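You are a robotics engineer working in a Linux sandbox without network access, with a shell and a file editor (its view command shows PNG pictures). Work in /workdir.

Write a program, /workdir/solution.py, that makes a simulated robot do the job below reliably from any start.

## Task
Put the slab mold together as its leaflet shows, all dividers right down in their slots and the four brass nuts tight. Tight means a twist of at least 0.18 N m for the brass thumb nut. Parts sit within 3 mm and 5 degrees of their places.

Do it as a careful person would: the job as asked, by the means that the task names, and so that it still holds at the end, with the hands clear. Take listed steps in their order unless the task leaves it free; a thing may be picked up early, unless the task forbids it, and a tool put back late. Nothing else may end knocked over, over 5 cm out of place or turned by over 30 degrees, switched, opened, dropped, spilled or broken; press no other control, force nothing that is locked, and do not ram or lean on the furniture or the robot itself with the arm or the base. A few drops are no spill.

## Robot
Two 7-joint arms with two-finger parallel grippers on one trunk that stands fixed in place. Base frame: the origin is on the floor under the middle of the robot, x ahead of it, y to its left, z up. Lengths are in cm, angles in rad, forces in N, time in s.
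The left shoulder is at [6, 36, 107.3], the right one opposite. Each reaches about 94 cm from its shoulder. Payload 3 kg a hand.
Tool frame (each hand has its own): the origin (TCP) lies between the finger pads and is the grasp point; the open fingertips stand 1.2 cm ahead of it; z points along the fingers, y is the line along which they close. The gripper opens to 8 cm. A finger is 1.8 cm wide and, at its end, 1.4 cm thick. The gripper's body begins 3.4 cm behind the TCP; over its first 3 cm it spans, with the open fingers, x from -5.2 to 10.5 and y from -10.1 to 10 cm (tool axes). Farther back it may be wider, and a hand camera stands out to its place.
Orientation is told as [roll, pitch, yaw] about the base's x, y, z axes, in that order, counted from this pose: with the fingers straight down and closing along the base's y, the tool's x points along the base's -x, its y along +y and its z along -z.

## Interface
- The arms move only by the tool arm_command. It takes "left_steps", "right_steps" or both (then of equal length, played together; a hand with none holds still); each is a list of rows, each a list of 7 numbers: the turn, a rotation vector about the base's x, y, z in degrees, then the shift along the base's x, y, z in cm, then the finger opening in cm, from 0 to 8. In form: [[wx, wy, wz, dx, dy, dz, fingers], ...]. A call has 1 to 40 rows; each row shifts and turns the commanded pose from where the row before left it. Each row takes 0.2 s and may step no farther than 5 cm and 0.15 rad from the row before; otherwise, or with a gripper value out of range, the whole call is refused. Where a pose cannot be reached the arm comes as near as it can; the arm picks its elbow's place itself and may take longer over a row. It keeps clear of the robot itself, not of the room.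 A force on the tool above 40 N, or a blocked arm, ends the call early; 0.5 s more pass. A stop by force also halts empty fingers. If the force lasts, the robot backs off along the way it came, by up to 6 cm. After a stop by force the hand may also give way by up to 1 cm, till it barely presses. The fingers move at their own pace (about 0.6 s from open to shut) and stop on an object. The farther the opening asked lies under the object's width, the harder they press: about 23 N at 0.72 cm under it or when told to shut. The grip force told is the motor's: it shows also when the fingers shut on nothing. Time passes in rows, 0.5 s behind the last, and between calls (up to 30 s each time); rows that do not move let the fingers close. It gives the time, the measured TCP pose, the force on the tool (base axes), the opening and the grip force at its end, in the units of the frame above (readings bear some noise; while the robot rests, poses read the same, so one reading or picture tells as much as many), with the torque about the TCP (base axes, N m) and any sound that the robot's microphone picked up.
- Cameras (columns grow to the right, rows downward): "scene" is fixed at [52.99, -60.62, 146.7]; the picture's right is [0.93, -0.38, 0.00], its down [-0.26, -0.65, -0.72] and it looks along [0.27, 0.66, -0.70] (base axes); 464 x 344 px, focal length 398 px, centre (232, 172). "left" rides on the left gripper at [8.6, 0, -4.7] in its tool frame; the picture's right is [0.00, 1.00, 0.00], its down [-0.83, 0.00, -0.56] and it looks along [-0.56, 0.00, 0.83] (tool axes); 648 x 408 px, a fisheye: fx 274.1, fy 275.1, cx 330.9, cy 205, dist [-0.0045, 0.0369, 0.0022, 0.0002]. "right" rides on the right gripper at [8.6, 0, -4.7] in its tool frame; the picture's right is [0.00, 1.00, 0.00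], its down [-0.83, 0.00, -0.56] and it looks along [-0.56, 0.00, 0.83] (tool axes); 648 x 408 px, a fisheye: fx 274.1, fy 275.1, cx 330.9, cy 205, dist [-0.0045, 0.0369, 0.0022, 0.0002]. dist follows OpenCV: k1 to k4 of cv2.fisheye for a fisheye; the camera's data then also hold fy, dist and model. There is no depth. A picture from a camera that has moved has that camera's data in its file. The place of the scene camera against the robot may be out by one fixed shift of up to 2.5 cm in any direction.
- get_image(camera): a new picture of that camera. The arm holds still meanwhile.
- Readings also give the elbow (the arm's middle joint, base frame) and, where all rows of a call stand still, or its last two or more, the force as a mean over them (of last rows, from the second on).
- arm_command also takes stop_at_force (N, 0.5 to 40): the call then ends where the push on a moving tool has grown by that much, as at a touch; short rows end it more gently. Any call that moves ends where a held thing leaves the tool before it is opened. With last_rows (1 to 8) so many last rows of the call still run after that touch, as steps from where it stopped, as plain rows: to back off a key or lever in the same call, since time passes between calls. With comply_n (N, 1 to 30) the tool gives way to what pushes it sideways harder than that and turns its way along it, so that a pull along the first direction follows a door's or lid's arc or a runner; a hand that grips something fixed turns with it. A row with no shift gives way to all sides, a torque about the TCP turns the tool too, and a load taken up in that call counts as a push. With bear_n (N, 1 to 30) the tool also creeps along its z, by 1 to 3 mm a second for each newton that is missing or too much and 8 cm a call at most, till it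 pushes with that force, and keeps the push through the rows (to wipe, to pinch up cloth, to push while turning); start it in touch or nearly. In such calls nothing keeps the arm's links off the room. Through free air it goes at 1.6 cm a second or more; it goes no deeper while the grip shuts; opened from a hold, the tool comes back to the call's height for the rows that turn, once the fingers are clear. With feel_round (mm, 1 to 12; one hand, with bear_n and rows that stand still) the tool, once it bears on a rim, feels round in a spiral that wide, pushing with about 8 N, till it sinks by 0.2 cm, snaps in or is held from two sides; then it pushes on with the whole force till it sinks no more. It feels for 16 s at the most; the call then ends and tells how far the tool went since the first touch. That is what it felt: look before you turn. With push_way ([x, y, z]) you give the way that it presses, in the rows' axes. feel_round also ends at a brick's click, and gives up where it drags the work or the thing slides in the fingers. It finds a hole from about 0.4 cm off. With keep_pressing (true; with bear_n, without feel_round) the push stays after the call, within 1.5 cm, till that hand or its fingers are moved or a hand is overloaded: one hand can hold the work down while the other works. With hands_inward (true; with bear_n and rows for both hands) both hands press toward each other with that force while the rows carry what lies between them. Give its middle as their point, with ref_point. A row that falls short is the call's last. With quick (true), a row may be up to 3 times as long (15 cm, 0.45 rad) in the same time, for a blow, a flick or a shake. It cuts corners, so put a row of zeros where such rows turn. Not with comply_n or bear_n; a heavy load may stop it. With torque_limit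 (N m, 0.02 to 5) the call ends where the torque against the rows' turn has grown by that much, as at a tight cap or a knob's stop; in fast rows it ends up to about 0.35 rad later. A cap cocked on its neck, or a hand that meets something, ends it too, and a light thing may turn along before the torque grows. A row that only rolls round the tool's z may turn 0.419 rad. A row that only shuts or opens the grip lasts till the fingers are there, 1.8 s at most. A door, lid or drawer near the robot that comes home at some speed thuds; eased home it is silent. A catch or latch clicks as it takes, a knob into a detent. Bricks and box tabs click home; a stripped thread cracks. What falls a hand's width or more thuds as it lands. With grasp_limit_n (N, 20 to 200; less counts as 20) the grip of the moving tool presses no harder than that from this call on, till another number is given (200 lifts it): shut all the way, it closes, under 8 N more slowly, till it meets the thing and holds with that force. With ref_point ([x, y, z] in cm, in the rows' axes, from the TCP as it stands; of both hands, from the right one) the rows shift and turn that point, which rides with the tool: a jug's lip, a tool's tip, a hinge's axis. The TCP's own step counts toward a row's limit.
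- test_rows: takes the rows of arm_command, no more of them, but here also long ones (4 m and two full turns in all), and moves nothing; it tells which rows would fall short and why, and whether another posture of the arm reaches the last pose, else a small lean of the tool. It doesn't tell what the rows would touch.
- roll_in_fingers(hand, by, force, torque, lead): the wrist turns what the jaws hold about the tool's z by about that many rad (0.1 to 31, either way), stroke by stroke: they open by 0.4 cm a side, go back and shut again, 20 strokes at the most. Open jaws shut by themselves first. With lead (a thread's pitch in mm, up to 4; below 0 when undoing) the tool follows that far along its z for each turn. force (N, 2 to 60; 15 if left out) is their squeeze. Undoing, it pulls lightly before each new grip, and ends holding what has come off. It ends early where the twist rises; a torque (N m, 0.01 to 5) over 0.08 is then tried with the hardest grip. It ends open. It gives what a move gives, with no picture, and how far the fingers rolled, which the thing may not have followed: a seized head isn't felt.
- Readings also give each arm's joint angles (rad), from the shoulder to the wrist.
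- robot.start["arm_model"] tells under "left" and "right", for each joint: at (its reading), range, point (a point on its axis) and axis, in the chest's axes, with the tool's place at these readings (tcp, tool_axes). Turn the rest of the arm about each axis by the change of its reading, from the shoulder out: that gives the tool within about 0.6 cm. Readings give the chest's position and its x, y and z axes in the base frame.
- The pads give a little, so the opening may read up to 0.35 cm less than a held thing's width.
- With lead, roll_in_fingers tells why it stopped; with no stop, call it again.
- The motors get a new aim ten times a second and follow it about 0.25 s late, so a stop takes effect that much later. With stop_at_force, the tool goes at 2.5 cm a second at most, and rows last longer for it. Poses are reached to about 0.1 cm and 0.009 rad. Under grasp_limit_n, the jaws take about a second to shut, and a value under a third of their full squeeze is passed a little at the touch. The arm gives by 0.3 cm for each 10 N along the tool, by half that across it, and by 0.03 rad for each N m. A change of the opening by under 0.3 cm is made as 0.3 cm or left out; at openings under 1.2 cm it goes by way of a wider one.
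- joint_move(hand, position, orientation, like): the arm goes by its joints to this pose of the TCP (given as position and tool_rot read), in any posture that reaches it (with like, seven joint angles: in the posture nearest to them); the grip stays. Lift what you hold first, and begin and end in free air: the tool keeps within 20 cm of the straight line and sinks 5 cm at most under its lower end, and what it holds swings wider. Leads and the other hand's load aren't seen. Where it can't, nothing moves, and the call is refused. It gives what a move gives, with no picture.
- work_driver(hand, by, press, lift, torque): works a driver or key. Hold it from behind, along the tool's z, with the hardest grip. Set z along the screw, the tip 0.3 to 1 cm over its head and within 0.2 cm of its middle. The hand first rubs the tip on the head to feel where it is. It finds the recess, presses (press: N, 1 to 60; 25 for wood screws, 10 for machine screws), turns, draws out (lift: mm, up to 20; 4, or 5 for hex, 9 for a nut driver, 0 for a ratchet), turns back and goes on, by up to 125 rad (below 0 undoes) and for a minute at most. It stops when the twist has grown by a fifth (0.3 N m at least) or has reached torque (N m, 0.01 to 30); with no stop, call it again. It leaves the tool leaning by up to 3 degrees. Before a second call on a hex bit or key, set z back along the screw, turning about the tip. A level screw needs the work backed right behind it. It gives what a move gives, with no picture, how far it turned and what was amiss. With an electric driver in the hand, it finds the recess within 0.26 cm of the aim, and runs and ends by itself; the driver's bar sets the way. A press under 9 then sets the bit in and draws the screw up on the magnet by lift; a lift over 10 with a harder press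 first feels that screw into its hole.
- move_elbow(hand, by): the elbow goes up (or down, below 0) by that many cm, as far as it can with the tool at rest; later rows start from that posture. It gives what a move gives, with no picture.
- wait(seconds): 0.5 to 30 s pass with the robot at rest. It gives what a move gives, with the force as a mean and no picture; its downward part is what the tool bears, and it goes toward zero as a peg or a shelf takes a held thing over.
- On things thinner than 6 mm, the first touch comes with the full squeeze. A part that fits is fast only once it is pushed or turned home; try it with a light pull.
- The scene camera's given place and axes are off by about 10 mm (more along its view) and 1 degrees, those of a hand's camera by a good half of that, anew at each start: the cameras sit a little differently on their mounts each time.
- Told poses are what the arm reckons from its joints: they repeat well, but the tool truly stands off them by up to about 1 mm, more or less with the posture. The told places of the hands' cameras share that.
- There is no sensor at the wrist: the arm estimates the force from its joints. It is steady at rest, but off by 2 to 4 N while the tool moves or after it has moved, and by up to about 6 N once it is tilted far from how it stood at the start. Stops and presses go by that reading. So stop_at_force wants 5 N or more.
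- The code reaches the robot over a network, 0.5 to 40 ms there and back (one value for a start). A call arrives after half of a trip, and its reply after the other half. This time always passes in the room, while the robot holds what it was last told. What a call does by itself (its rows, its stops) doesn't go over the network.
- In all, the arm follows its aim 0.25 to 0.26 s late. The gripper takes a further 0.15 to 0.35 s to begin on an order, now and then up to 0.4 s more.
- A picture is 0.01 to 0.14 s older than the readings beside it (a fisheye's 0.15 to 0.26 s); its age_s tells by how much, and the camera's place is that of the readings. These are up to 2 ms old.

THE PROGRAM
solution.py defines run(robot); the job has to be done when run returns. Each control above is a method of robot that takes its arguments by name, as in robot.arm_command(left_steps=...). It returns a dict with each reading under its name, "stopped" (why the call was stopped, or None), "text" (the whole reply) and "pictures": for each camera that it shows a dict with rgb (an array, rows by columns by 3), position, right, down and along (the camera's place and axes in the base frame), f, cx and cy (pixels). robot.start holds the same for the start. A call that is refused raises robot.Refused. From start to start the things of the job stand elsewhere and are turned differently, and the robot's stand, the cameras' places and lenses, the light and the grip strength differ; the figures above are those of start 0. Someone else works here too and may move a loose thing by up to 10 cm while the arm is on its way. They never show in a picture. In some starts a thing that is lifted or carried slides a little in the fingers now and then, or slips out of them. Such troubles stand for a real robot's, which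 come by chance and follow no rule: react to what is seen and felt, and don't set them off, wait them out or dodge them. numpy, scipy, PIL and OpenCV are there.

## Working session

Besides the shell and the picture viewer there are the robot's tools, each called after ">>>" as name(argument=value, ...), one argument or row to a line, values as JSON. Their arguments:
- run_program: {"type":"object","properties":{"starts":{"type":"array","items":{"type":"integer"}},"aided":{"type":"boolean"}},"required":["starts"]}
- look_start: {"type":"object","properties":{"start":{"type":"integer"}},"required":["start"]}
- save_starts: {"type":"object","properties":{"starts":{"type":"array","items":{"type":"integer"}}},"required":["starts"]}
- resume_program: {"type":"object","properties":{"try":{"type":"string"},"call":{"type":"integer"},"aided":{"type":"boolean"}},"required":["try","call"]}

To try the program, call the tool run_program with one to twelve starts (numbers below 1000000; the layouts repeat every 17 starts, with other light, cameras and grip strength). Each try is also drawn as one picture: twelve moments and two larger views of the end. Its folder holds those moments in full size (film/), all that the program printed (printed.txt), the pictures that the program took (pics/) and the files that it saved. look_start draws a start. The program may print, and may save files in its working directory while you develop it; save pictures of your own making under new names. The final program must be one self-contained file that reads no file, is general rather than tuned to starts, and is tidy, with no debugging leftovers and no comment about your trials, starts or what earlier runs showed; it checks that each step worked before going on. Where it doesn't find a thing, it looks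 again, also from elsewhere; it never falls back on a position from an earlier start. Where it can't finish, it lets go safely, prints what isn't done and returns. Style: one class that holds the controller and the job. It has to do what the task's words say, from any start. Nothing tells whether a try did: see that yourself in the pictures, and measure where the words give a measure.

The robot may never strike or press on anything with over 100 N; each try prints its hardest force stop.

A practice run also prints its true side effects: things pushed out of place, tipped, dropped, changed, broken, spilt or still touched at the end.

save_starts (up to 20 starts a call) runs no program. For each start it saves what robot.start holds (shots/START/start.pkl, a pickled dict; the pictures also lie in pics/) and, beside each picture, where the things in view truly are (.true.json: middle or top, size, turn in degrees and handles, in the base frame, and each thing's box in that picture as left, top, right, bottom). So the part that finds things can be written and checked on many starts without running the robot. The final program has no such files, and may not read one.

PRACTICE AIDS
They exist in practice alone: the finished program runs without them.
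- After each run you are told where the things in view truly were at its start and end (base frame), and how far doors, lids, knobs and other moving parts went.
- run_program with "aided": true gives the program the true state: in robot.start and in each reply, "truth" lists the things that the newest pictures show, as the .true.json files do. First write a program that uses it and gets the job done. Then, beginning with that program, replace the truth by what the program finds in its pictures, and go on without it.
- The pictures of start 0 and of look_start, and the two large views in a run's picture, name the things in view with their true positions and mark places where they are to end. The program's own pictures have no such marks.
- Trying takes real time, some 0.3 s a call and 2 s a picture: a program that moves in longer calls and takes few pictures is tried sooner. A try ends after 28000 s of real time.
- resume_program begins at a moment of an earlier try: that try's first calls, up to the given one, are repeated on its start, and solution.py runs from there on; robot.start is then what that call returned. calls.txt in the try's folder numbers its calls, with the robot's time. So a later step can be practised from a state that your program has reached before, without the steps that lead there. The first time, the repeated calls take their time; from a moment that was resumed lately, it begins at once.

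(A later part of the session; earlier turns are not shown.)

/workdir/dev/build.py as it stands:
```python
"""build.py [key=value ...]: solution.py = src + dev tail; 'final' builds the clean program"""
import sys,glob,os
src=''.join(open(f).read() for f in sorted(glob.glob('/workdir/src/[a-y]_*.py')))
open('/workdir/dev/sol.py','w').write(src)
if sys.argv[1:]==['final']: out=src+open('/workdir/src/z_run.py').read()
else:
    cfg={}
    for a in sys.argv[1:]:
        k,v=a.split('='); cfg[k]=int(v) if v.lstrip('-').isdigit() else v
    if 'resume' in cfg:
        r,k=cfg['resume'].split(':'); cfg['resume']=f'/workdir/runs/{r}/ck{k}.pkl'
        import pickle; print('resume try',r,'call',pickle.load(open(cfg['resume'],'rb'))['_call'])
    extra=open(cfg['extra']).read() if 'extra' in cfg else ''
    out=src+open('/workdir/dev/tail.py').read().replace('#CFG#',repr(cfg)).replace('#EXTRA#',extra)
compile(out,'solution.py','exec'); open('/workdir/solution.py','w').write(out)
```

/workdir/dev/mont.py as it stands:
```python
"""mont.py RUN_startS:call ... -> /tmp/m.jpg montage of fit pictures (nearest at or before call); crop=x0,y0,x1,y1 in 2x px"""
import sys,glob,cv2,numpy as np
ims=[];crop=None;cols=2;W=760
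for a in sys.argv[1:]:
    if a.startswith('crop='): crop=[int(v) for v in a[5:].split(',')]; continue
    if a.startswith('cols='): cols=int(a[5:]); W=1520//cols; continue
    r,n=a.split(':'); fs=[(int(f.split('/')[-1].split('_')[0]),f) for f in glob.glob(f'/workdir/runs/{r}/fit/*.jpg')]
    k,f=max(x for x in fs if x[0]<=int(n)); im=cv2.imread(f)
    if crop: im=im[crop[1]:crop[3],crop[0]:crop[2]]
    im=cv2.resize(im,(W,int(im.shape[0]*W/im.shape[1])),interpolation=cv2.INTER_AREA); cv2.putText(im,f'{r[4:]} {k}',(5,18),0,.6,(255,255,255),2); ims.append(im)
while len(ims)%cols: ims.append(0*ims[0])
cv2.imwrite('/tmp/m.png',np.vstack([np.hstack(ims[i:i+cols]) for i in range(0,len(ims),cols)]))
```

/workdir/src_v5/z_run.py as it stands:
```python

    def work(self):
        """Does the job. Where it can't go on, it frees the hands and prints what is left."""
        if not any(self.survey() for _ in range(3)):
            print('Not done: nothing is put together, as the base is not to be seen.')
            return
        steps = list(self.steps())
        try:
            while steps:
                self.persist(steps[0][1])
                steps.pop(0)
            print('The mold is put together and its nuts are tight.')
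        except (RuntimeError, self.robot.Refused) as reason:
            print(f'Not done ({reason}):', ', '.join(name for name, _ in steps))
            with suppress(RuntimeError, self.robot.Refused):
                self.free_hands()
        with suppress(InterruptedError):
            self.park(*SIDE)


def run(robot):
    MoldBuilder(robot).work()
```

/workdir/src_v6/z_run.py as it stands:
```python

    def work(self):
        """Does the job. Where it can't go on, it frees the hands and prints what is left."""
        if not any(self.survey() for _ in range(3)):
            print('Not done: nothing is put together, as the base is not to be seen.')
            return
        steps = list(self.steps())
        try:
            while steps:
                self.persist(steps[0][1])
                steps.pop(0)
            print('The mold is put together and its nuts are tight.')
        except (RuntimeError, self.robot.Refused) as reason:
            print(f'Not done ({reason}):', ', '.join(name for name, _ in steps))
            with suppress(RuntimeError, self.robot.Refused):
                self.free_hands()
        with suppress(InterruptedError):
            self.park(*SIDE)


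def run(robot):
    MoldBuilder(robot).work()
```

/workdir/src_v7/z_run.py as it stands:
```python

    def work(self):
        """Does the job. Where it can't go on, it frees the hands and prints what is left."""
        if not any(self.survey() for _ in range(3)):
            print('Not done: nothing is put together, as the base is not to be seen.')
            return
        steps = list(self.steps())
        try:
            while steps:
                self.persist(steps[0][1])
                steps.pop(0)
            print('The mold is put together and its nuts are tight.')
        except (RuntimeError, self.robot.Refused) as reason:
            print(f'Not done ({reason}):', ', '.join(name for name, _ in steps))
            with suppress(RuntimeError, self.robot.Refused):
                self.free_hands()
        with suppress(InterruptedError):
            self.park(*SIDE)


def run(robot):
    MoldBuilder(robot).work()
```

```bash
cd /workdir && python dev/mont.py cols=3 027_start76:234 027_start76:245 027_start76:258 027_start76:272 027_start76:300 027_start76:341
```

```text
(no output)
```

View /tmp/m.png

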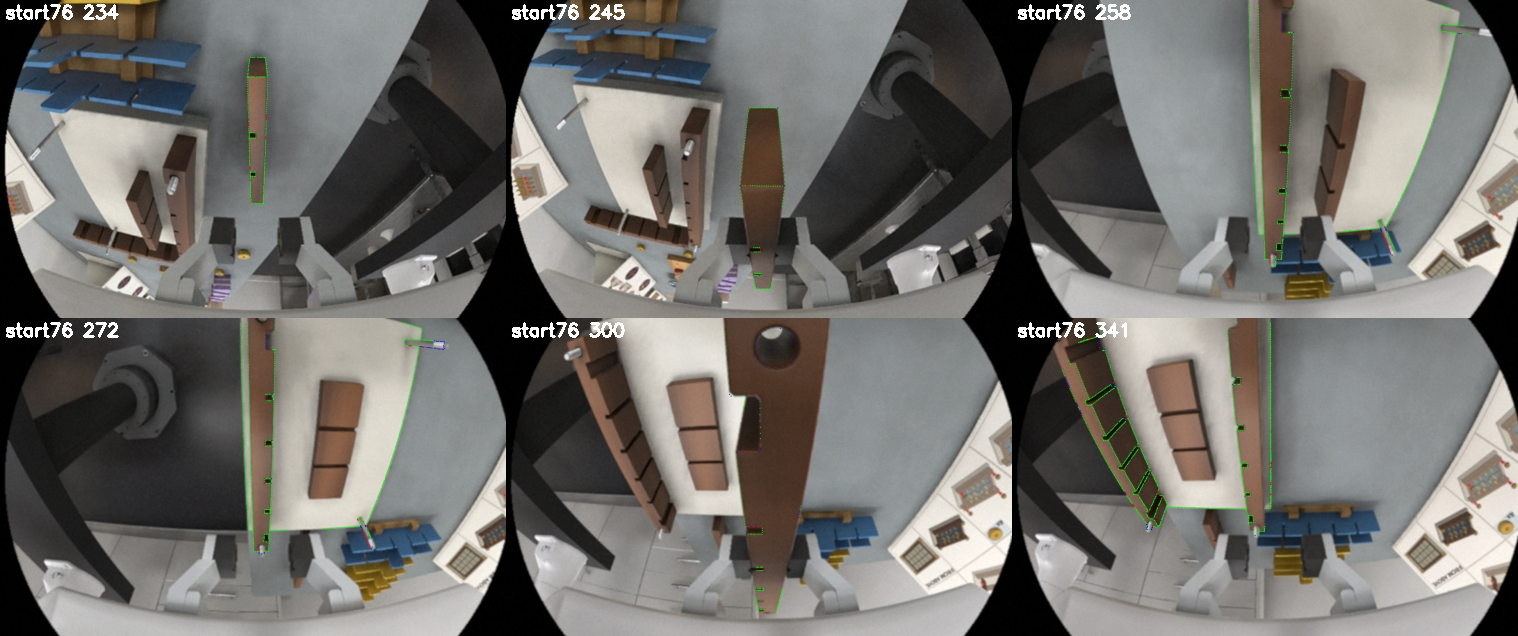

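```bash
cd /workdir && grep -l "PRINT.*short" runs/02[1-4]_*/log.txt; grep -H "PRINT.*short" runs/02[1-4]_*/log.txt | cut -c1-150; echo; grep -c "set down short" runs/02[1-4]_*/log.txt | awk -F: '{s+=$2} END{print s}'; export OMP_NUM_THREADS=1; python dev/build.py resume=027_start76:3 stop=5
```

```text
runs/022_start70/log.txt
runs/022_start71/log.txt
runs/024_start77/log.txt
runs/024_start80/log.txt
runs/024_start86/log.txt
runs/022_start70/log.txt:175 253s PRINT Trying again: a short wall slipped out of the fingers
runs/022_start71/log.txt:296 417s PRINT Trying again: a short wall slipped out of the fingers
runs/022_start71/log.txt:460 706s PRINT Trying again: the way to a short wall is blocked
runs/022_start71/log.txt:731 1246s PRINT Trying again: a short wall did not come along
runs/022_start71/log.txt:1038 1810s PRINT Trying again: a short wall slipped out of the fingers
runs/024_start77/log.txt:171 250s PRINT Trying again: a short wall slipped out of the fingers
runs/024_start80/log.txt:359 520s PRINT Trying again: a short wall slipped out of the fingers
runs/024_start86/log.txt:419 603s PRINT Trying again: a short wall slipped out of the fingers

85
resume try 027_start76 call 341
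```

>>> resume_program(
  try="027_start76",
  call=341,
)

```text
start 76: the program ran to its end; ended at 976 s after 346 calls; force stops 0; side effects: none; picture: runs/028_start76/film.png
truly, at the start (base frame, cm): long mold wall middle [87.5, 25.7, 76.0], turned 1.0 degrees; short mold wall middle [67.3, -6.0, 76.0], turned 103.0 degrees; long divider middle [82.3, -9.3, 77.5], turned -1.0 degrees; long mold wall middle [81.0, 30.8, 76.0], turned 2.0 degrees; short mold wall middle [64.5, 14.4, 76.0], turned -135.0 degrees; long divider middle [82.3, -12.6, 77.5], turned -1.0 degrees; cross divider middle [82.2, -15.9, 77.5], turned -1.0 degrees; cross divider middle [82.2, -19.2, 77.5], turned -1.0 degrees; cross divider middle [82.1, -22.5, 77.5], turned -1.0 degrees; cross divider middle [82.1, -25.8, 77.5], turned -1.0 degrees; brass thumb nut middle [66.5, 39.1, 74.7], turned -163.0 degrees; brass thumb nut middle [63.0, 23.2, 74.7], turned 125.0 degrees; brass thumb nut middle [76.7, 39.5, 74.7], turned -11.0 degrees; brass thumb nut middle [90.9, 42.9, 74.7], turned -115.0 degrees; purple soap wedge middle [65.1, 45.8, 76.2], turned -179.0 degrees; red soap peony middle [73.9, 47.9, 76.1], turned 50.0 degrees
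truly, at the end (base frame, cm): long mold wall middle [73.4, 6.7, 78.2], turned -90.0 degrees; short mold wall middle [66.4, 16.3, 78.2], turned 0.0 degrees; long divider middle [82.3, -9.3, 77.5], turned -1.0 degrees; long mold wall middle [59.4, 6.7, 78.2], turned 90.0 degrees; short mold wall middle [66.4, -2.9, 78.2], turned 0.0 degrees; long divider middle [82.3, -12.6, 77.5], turned -1.0 degrees; cross divider middle [82.2, -15.9, 77.5], turned -1.0 degrees; cross divider middle [82.2, -19.2, 77.5], turned -1.0 degrees; cross divider middle [82.1, -22.5, 77.5], turned -1.0 degrees; cross divider middle [82.1, -25.8, 77.5], turned -1.0 degrees; brass thumb nut middle [66.5, 39.1, 74.7], turned -163.0 degrees; brass thumb nut middle [63.0, 23.2, 74.7], turned 125.0 degrees; brass thumb nut middle [76.7, 39.5, 74.7], turned -11.0 degrees; brass thumb nut middle [90.9, 42.9, 74.7], turned -115.0 degrees; slab mold base middle [66.4, 6.8, 77.7], turned -90.0 degrees; divider holder middle [82.2, -17.5, 74.9], turned -91.0 degrees
long divider 1 real 413
```

```bash
cd /workdir && python dev/build.py final && wc solution.py && awk 'length>120{print FILENAME": "FNR}' solution.py; grep -nE "open\(|pickle|truth|import |print\(" solution.py; python -m pyflakes solution.py 2>&1 | head; cat src/a_head.py
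```

```text
  1753  12011 100235 solution.py
7:from contextlib import suppress
8:from functools import partial
9:from itertools import product
10:from operator import itemgetter
11:from types import SimpleNamespace as Record
13:import cv2
14:import numpy as np
15:from scipy import ndimage
16:from scipy.spatial.transform import Rotation
1717:                print('Trying again:', mishap)
1736:            print('Not done: nothing is put together, as the base is not to be seen.')
1743:            print('The mold is put together and its nuts are tight.')
1745:            print(f'Not done ({reason}):', ', '.join(name for name, _ in steps))
python3.13: No module named pyflakes
"""Puts the slab mold together: long walls, short walls, long dividers, cross dividers, nuts.

Each part is a small model of boxes and cylinders. Its pose comes from fitting the model's edges to the pictures
of the hand cameras, which are first calibrated on the mold's base. Lengths are in cm, angles in rad, and poses
are 4 x 4 matrices. A part's frame has its origin under its middle, x along its length, and its grooves on -y.
"""
from contextlib import suppress
from functools import partial
from itertools import product
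from operator import itemgetter
from types import SimpleNamespace as Record

import cv2
import numpy as np
from scipy import ndimage
from scipy.spatial.transform import Rotation

SIDE, OTHER = {'left': 1, 'right': -1}, {'left': 'right', 'right': 'left'}
DOWN = np.diag([-1., 1, -1, 1])
AREA = (54, 104, -38, 66)
ARM, WRIST, WRIST_OFFSET = 71.9, 20.7, 8.8
TRAVEL, HEADROOM = 15.5, 10.
FINGERTIP = 1.17
TIGHT = .25
SPACING = np.array([.15, .06, .15])

TABLE, WHITE, BROWN, BLUE, YELLOW, BRASS, STEEL, WOOD, DARK, HAND, ANY, LIT = range(12)
TOP_COLOUR = np.array([(140, 145, 145), (225, 220, 205), (140, 95, 75), (70, 110, 155), (190, 155, 55),
                       (210, 175, 70), (150, 150, 150), (150, 110, 65), (30, 20, 16), (90, 90, 90)], float)
SIDE_COLOUR = TOP_COLOUR * np.array([1, .62, .55, .55, .6, .6, .8, .6, 1, 1])[:, None]

PLATE, WALL, STUD_TOP, NUT = 2.2, 4., 7.5, 1.4
STUD_X, STUD_Y, SHORT_X, BLUE_Y, YELLOW_X = 11.25, 6.9, 9.6, 2.05, (-5.49, -1.83, 1.83, 5.49)
HOLDER_FLOOR, HOLDER_PITCH = .6, 3.28
COUNT = {'long': 2, 'short': 2, 'blue': 2, 'yellow': 4, 'nut': 4}
TAKER = {'short': 'long', 'blue': 'short', 'yellow': 'long'}
STRIDE = {'long': 1.85, 'short': 1.35, 'blue': 2.1, 'yellow': 1.4}
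WALLS, DIVIDERS = ('long', 'short'), ('blue', 'yellow')
NAME = {'long': 'long wall', 'short': 'short wall', 'blue': 'long divider', 'yellow': 'cross divider', 'nut': 'nut'}

# How far a pose may be off before a fit: along, across, up, roll, pitch, yaw.
ON_TABLE = (.5, .5, .05, .006, .003, .05)
IN_HOLDER = (.5, .5, .05, .06, .003, .05)
ANYHOW = (.5, .5, .5, .15, .15, .15)
ASTRAY = (.3, .3, .3, .04, .02, .02)
GRASPED = (.3, .1, .06, .002, .004, .002)
IN_MOLD = (.08, .08, .1, .01, .005, .006)
BASE_SPREAD = (.3, .3, .04, .001, .001, .02)
ARM_SPREAD = (.05, .05, .05, .0015, .0015, .0015)

inv, norm = np.linalg.inv, np.linalg.norm


def pose(shift=(0, 0, 0), turn=(0, 0, 0)):
    frame = np.eye(4)
    frame[:3, :3], frame[:3, 3] = Rotation.from_rotvec(turn).as_matrix(), shift
    return frame


def level(x, y, z, yaw=0.):
    return pose((x, y, z), (0, 0, yaw))


def raised(frame, height):
    return pose((0, 0, height)) @ frame


def tool(place, yaw, lean=0.):
    """A tool pose with the fingers down; a positive lean lifts the camera."""
    return level(*place, yaw) @ pose(turn=(0, lean, 0)) @ DOWN


def apply(frame, points):
    return np.asarray(points) @ frame[:3, :3].T + frame[:3, 3]


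def twist(frame):
    return np.r_[frame[:3, 3], Rotation.from_matrix(frame[:3, :3]).as_rotvec()]


def heading(frame):
    return np.arctan2(frame[1, 0], frame[0, 0])


def wrapped(angle):
    return (angle + np.pi) % (2 * np.pi) - np.pi


def ramp(value, start, end):
    return np.clip((value - start) / (end - start), 0, 1)


def reversal(kind):
    """The change of pose that turns a nut upside down, or a wall's grooves to its other side."""
    return pose((0, 0, NUT), (np.pi, 0, 0)) if kind == 'nut' else pose(turn=(0, 0, np.pi))


def told_camera(shot):
    camera = pose(shot['position'])
    camera[:3, :3] = Rotation.from_matrix(np.c_[shot['right'], shot['down'], shot['along']]).as_matrix()
    return camera


def link(frame, spread=None):
    """A pose that a fit may change, with the spread (3 shifts, 3 turns) of the belief in it; None is fixed."""
    return Record(frame=frame.copy(), belief=frame.copy(), spread=spread)


def product_of(links):
    frame = np.eye(4)
    for item in links:
        frame = frame @ item.frame
    return frame


def comb(length, y0, y1, z0, z1, cuts=()):
    """The boxes that are left of a bar after the cuts, each given as (middle, width)."""
    ends = [-length / 2] + [e for x, w in sorted(cuts) for e in (x - w / 2, x + w / 2)] + [length / 2]
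    return [((a, y0, z0), (b, y1, z1)) for a, b in zip(ends[::2], ends[1::2])]


def skin_of(boxes, posts=()):
    """Points all over the outside of boxes and posts."""
    points = []
    for low, high in boxes:
        grid = np.array(list(product(*(np.linspace(a, b, int((b - a) / .6) + 2) for a, b in zip(low, high)))))
        points.extend(grid[((grid == low) | (grid == high)).any(1)])
    for (x, y, radius, foot, top, _), angle in product(posts, np.arange(24) * np.pi / 12):
        heights = np.linspace(foot, top, int((top - foot) / .6) + 2)
        points.extend((x + radius * np.cos(angle), y + radius * np.sin(angle), z) for z in heights)
    return np.array(points)


def solid(material, sharp, blunt=(), posts=(), holes=(), rounding=0.):
    """A shape of boxes and upright posts (x, y, radius, foot, top, material), with points along its edges.

    The blunt boxes stand for chamfered or rounded parts: their crosswise edges don't show.
    """
    boxes = np.array([*sharp, *blunt], float).reshape(-1, 2, 3)
    points, tangents, outward = [], [], []
    for (number, (low, high)), axis, a, b in product(enumerate(boxes), range(3), (0, 1), (0, 1)):
        if axis == 1 and number >= len(sharp):
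            continue
        across, count = [k for k in range(3) if k != axis], max(1, round((high - low)[axis] / SPACING[axis]))
        line = np.tile(low, (count, 1))
        line[:, across] += (high - low)[across] * (a, b)
        line[:, axis] += (np.arange(count) + .5) * (high - low)[axis] / count
        corners = np.dot(list(product((-1, 1), repeat=2)), np.eye(3)[across])
        beside = (line[:, None] - .01 * corners)[:, :, None]
        filled = ((beside > boxes[:, 0]) & (beside < boxes[:, 1])).all(3).any(2)
        edge = filled.sum(1) % 2 == 1
        points.append(line[edge])
        tangents.append(np.tile(np.eye(3)[axis], (edge.sum(), 1)))
        outward.append((filled @ corners * (filled.sum(1, keepdims=True) == 1))[edge])
    for x, y, radius, z in [(*ring[:3], z) for ring in (*posts, *holes) for z in ring[3:5]]:
        angle = np.linspace(0, 2 * np.pi, int(radius * 52), endpoint=False)
        points.append(np.c_[x + radius * np.cos(angle), y + radius * np.sin(angle), z + 0 * angle])
        tangents.append(np.c_[-np.sin(angle), np.cos(angle), 0 * angle])
        outward.append(0 * points[-1])
    points = np.vstack(points)
    return Record(material=material, boxes=boxes, posts=posts, holes=holes, rounding=rounding, points=points,
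                  tangents=np.vstack(tangents), outward=np.vstack(outward), skin=skin_of(boxes, posts),
                  bounds=np.array([points.min(0), points.max(0)]))


def mold_shapes():
    narrow, notches, mouths = ([(x, width) for x in YELLOW_X] for width in (.45, .42, .72))
    wide, pair = [(-SHORT_X, 1.35), (SHORT_X, 1.35)], [(-BLUE_Y, .45), (BLUE_Y, .45)]
    tab, tab_top = comb(2.6, -.15, .15, WALL, 5.4), comb(2.6, -.15, .15, 5.4, 5.9)
    studs = [(a * STUD_X, b * STUD_Y, .3, PLATE, STUD_TOP, STEEL) for a in (-1, 1) for b in (-1, 1)]
    return {
        'base': solid(WHITE, comb(26, -8.6, 8.6, 0, PLATE), posts=studs, rounding=.1),
        'long': solid(BROWN, comb(24.4, -.3, .9, 0, WALL) + comb(24.4, -.9, -.3, 0, WALL, narrow + wide),
                      holes=[(a * STUD_X, 0, .37, 0, WALL) for a in (-1, 1)], rounding=.1),
        'short': solid(BROWN, comb(13, -.1, .6, 0, WALL) + comb(13, -.6, -.1, 0, WALL, pair), rounding=.1),
        'blue': solid(BLUE, comb(18.8, -.15, .15, 0, 1.9) + comb(18.8, -.15, .15, 1.9, 3.85, notches)
                      + comb(18.8, -.15, .15, 3.85, WALL, [(0, 18)]) + tab,
                      comb(18, -.15, .15, 3.85, WALL, mouths) + tab_top),
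        'yellow': solid(YELLOW, comb(13, -.15, .15, 2, WALL) + comb(13, -.15, .15, 0, 2, pair) + tab, tab_top),
        'nut': solid(BRASS, [], posts=[(0, 0, 1.25, .4, NUT, BRASS), (0, 0, .75, 0, .4, BRASS)],
                     holes=[(0, 0, .34, 0, NUT)]),
        'holder': solid(WOOD, comb(11.2, -9.5, 9.5, 0, HOLDER_FLOOR)
                        + comb(9.6, -9.5, 9.5, HOLDER_FLOOR, 1.8, [(0, 6.4)]))}


def gripper_boxes(width, extra=0.):
    """The gripper at an opening as boxes in the tool frame, each grown by the extra."""
    boxes = [((-1.3, -10.2, -5), (1.3, 10.2, -3.4)), ((-3, -10.2, -10), (3, 10.2, -4.2)),
             ((-5.2, -1.5, -8.2), (0, 1.5, -4.3)), ((0, -1.5, -12), (10.5, 1.5, -5.4)),
             ((7.6, -1.5, -8), (9.6, 1.5, -4.7)), ((-5, -5, -28), (5, 5, -10))]
    finger = (0, 1.4, -.7, FINGERTIP), (0, 1.7, -1.1, -.7), (.1, 2.1, -1.7, -1.1), (.3, 2.6, -3.4, -1.7)
    for side, (y0, y1, z0, z1) in product((-1, 1), finger):
        near, far = sorted(side * (width / 2 + np.array([y0, y1])))
        boxes.append(((-.9, near, z0), (.9, far, z1)))
    return np.array(boxes) + np.array([[-extra], [extra]])


def lowest(frame, boxes):
    """The height of the lowest corner of each box, given in a frame."""
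    return frame[2, 3] + (boxes * frame[2, :3]).min(1).sum(1)


def posture(shape, quarter):
    """The pose in which a shape rests on a level frame after so many quarter turns about its length."""
    frame = pose(turn=(quarter * np.pi / 2, 0, 0)) @ pose((0, 0, -min(WALL, shape.bounds[1, 2]) / 2))
    return raised(frame, -lowest(frame, shape.bounds[None])[0])


def quarter_of(up):
    """The number of quarter turns about its length at which a part lies, given the upward direction in its axes."""
    return round(np.arctan2(up[1], up[2]) / (np.pi / 2)) % 4


def cheapest(plans):
    return min((plan for plan in plans if plan and np.isfinite(plan.cost)), key=lambda plan: plan.cost, default=None)


def box_distance(points, boxes):
    """The signed distance from each point to the nearest box."""
    gap = abs(points[:, None] - boxes.mean(1)) - (boxes[:, 1] - boxes[:, 0]) / 2
    return (norm(np.maximum(gap, 0), axis=2) + np.minimum(gap.max(2), 0)).min(1)


def slab_hits(origin, directions, boxes):
    """Where rays enter each box, where they leave it, and where they enter its three slabs."""
    scale = 1 / np.where(abs(directions) < 1e-9, 1e-9, directions)[:, None]
    first, second = (boxes[:, 0] - origin) * scale, (boxes[:, 1] - origin) * scale
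    entries = np.minimum(first, second)
    return entries.max(2), np.maximum(first, second).min(2), entries


def shape_hits(shape, origin, directions):
    """The depth, the normal and the material at which rays in the shape's frame meet it."""
    rows = np.arange(len(directions))
    depth, normal = np.full(len(rows), np.inf), np.zeros((len(rows), 3))
    material = np.full(len(rows), shape.material)
    if len(shape.boxes):
        enter, leave, entries = slab_hits(origin, directions, shape.boxes)
        enter = np.where((enter < leave) & (enter > 0), enter, np.inf)
        depth, axis = enter.min(1), entries[rows, enter.argmin(1)].argmax(1)
        normal[rows, axis] = -np.sign(directions[rows, axis])
    for x, y, radius, foot, top, skin in shape.posts:
        offset, flat, rise = origin[:2] - (x, y), directions[:, :2], directions[:, 2] + 1e-12
        square, half = (flat ** 2).sum(1) + 1e-12, flat @ offset
        root = np.sqrt(np.maximum(half ** 2 - square * (offset @ offset - radius ** 2), 0))
        caps, mantle = np.sort([(foot - origin[2]) / rise, (top - origin[2]) / rise], 0), (-half - root) / square
        enter = np.maximum(caps[0], mantle)
        hit = (enter < np.minimum(caps[1], (root - half) / square)) & (enter > 0) & (enter < depth)
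        outward = np.where((caps[0] > mantle)[:, None], np.outer(-np.sign(rise), (0, 0, 1)),
                           np.c_[(offset + enter[:, None] * flat) / radius, 0 * rise])
        depth[hit], normal[hit], material[hit] = enter[hit], outward[hit], skin
    spot = origin + np.where(np.isfinite(depth), depth, 0)[:, None] * directions
    for x, y, radius, _, _ in shape.holes:
        material[(norm(spot[:, :2] - (x, y), axis=1) < radius) & (abs(normal[:, 2]) > .5)] = DARK
    if shape.material == BROWN:
        material[((spot > shape.bounds[0] + .01) & (spot < shape.bounds[1] - .01)).all(1)] = DARK
    return depth, normal, material


def cast(origin, directions, scene, table):
    """Follows rays into a list of (shape, pose); gives their depth, the index met, its material and its normal."""
    depth = np.where(directions[:, 2] < -1e-3, (table - .02 - origin[2]) / np.minimum(directions[:, 2], -1e-3), 1e4)
    index, material = np.full(len(depth), -1), np.full(len(depth), TABLE)
    normals = np.tile((0, 0, 1.), (len(depth), 1))
    for k, (shape, frame) in enumerate(scene):
        start, ways = (origin - frame[:3, 3]) @ frame[:3, :3], directions @ frame[:3, :3]
        enter, leave, _ = slab_hits(start, ways, shape.bounds[None])
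        near = np.flatnonzero((enter[:, 0] < np.minimum(leave[:, 0], depth)) & (leave[:, 0] > 0))
        if len(near):
            reach, normal, skin = shape_hits(shape, start, ways[near])
            hit = reach < depth[near]
            rays = near[hit]
            depth[rays], index[rays], material[rays] = reach[hit], k, skin[hit]
            normals[rays] = normal[hit] @ frame[:3, :3].T
    return depth, index, material, normals


def fisheye(lens, angle):
    return angle * np.polyval([*lens.dist[::-1], 1], angle ** 2)


def project(lens, points):
    """The pixels of points given in the camera's frame."""
    radius = np.hypot(points[..., 0], points[..., 1]) + 1e-12
    scale = fisheye(lens, np.arctan2(radius, points[..., 2]).clip(0, 1.6)) / radius
    return lens.centre + lens.focal * points[..., :2] * scale[..., None]


def rays_of(lens, pixels):
    """The unit directions of pixels in the camera's frame."""
    flat, angles = (pixels - lens.centre) / lens.focal, np.linspace(0, 1.6, 400)
    radius = norm(flat, axis=-1, keepdims=True) + 1e-12
    angle = np.interp(radius, fisheye(lens, angles), angles)
    return np.concatenate([np.sin(angle) * flat / radius, np.cos(angle)], -1)


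def in_picture(lens, pixels):
    central = norm((pixels - lens.centre) / lens.focal, axis=-1) < 1.1
    return central & ((pixels > 5) & (pixels < lens.size - 6)).all(-1)


def tone(colour):
    """Colours on a scale on which a shadow shifts all three channels alike."""
    return np.log(np.maximum(colour, 0) + 25)


def colour_classes(image):
    """How much each pixel of a balanced picture looks like each material, from 0 to 255."""
    smooth = cv2.GaussianBlur(image, (0, 0), .8)
    log = np.log(smooth + 6)
    red, blue = log[..., 0] - log[..., 1], log[..., 2] - log[..., 1]
    tint, hue, light = np.hypot(red, blue), np.degrees(np.arctan2(-blue, red)), smooth.mean(2) / 144
    classes = {ANY: np.maximum(ramp(tint, .1, .16), ramp(light, 1.2, 1.35)),
               LIT: ramp(light, .7, .9),
               WHITE: ramp(tint, .24, .18) * ramp(light, 1.12, 1.3),
               BROWN: ramp(tint, .14, .22) * ramp(hue, 5, 15) * ramp(hue, 52, 44),
               BLUE: ramp(-red, .08, .14) * ramp(blue - red, .05, .15),
               YELLOW: ramp(tint, .3, .5) * ramp(hue, 62, 70) * ramp(hue, 110, 100),
               WOOD: ramp(tint, .2, .3) * ramp(hue, 30, 40) * ramp(hue, 80, 70)}
    classes[BRASS] = np.maximum(classes[YELLOW], ramp(light, 1.15, 1.35) * ramp(abs(hue - 85), 35, 25))
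    return {material: np.uint8(255 * share) for material, share in classes.items()}
```

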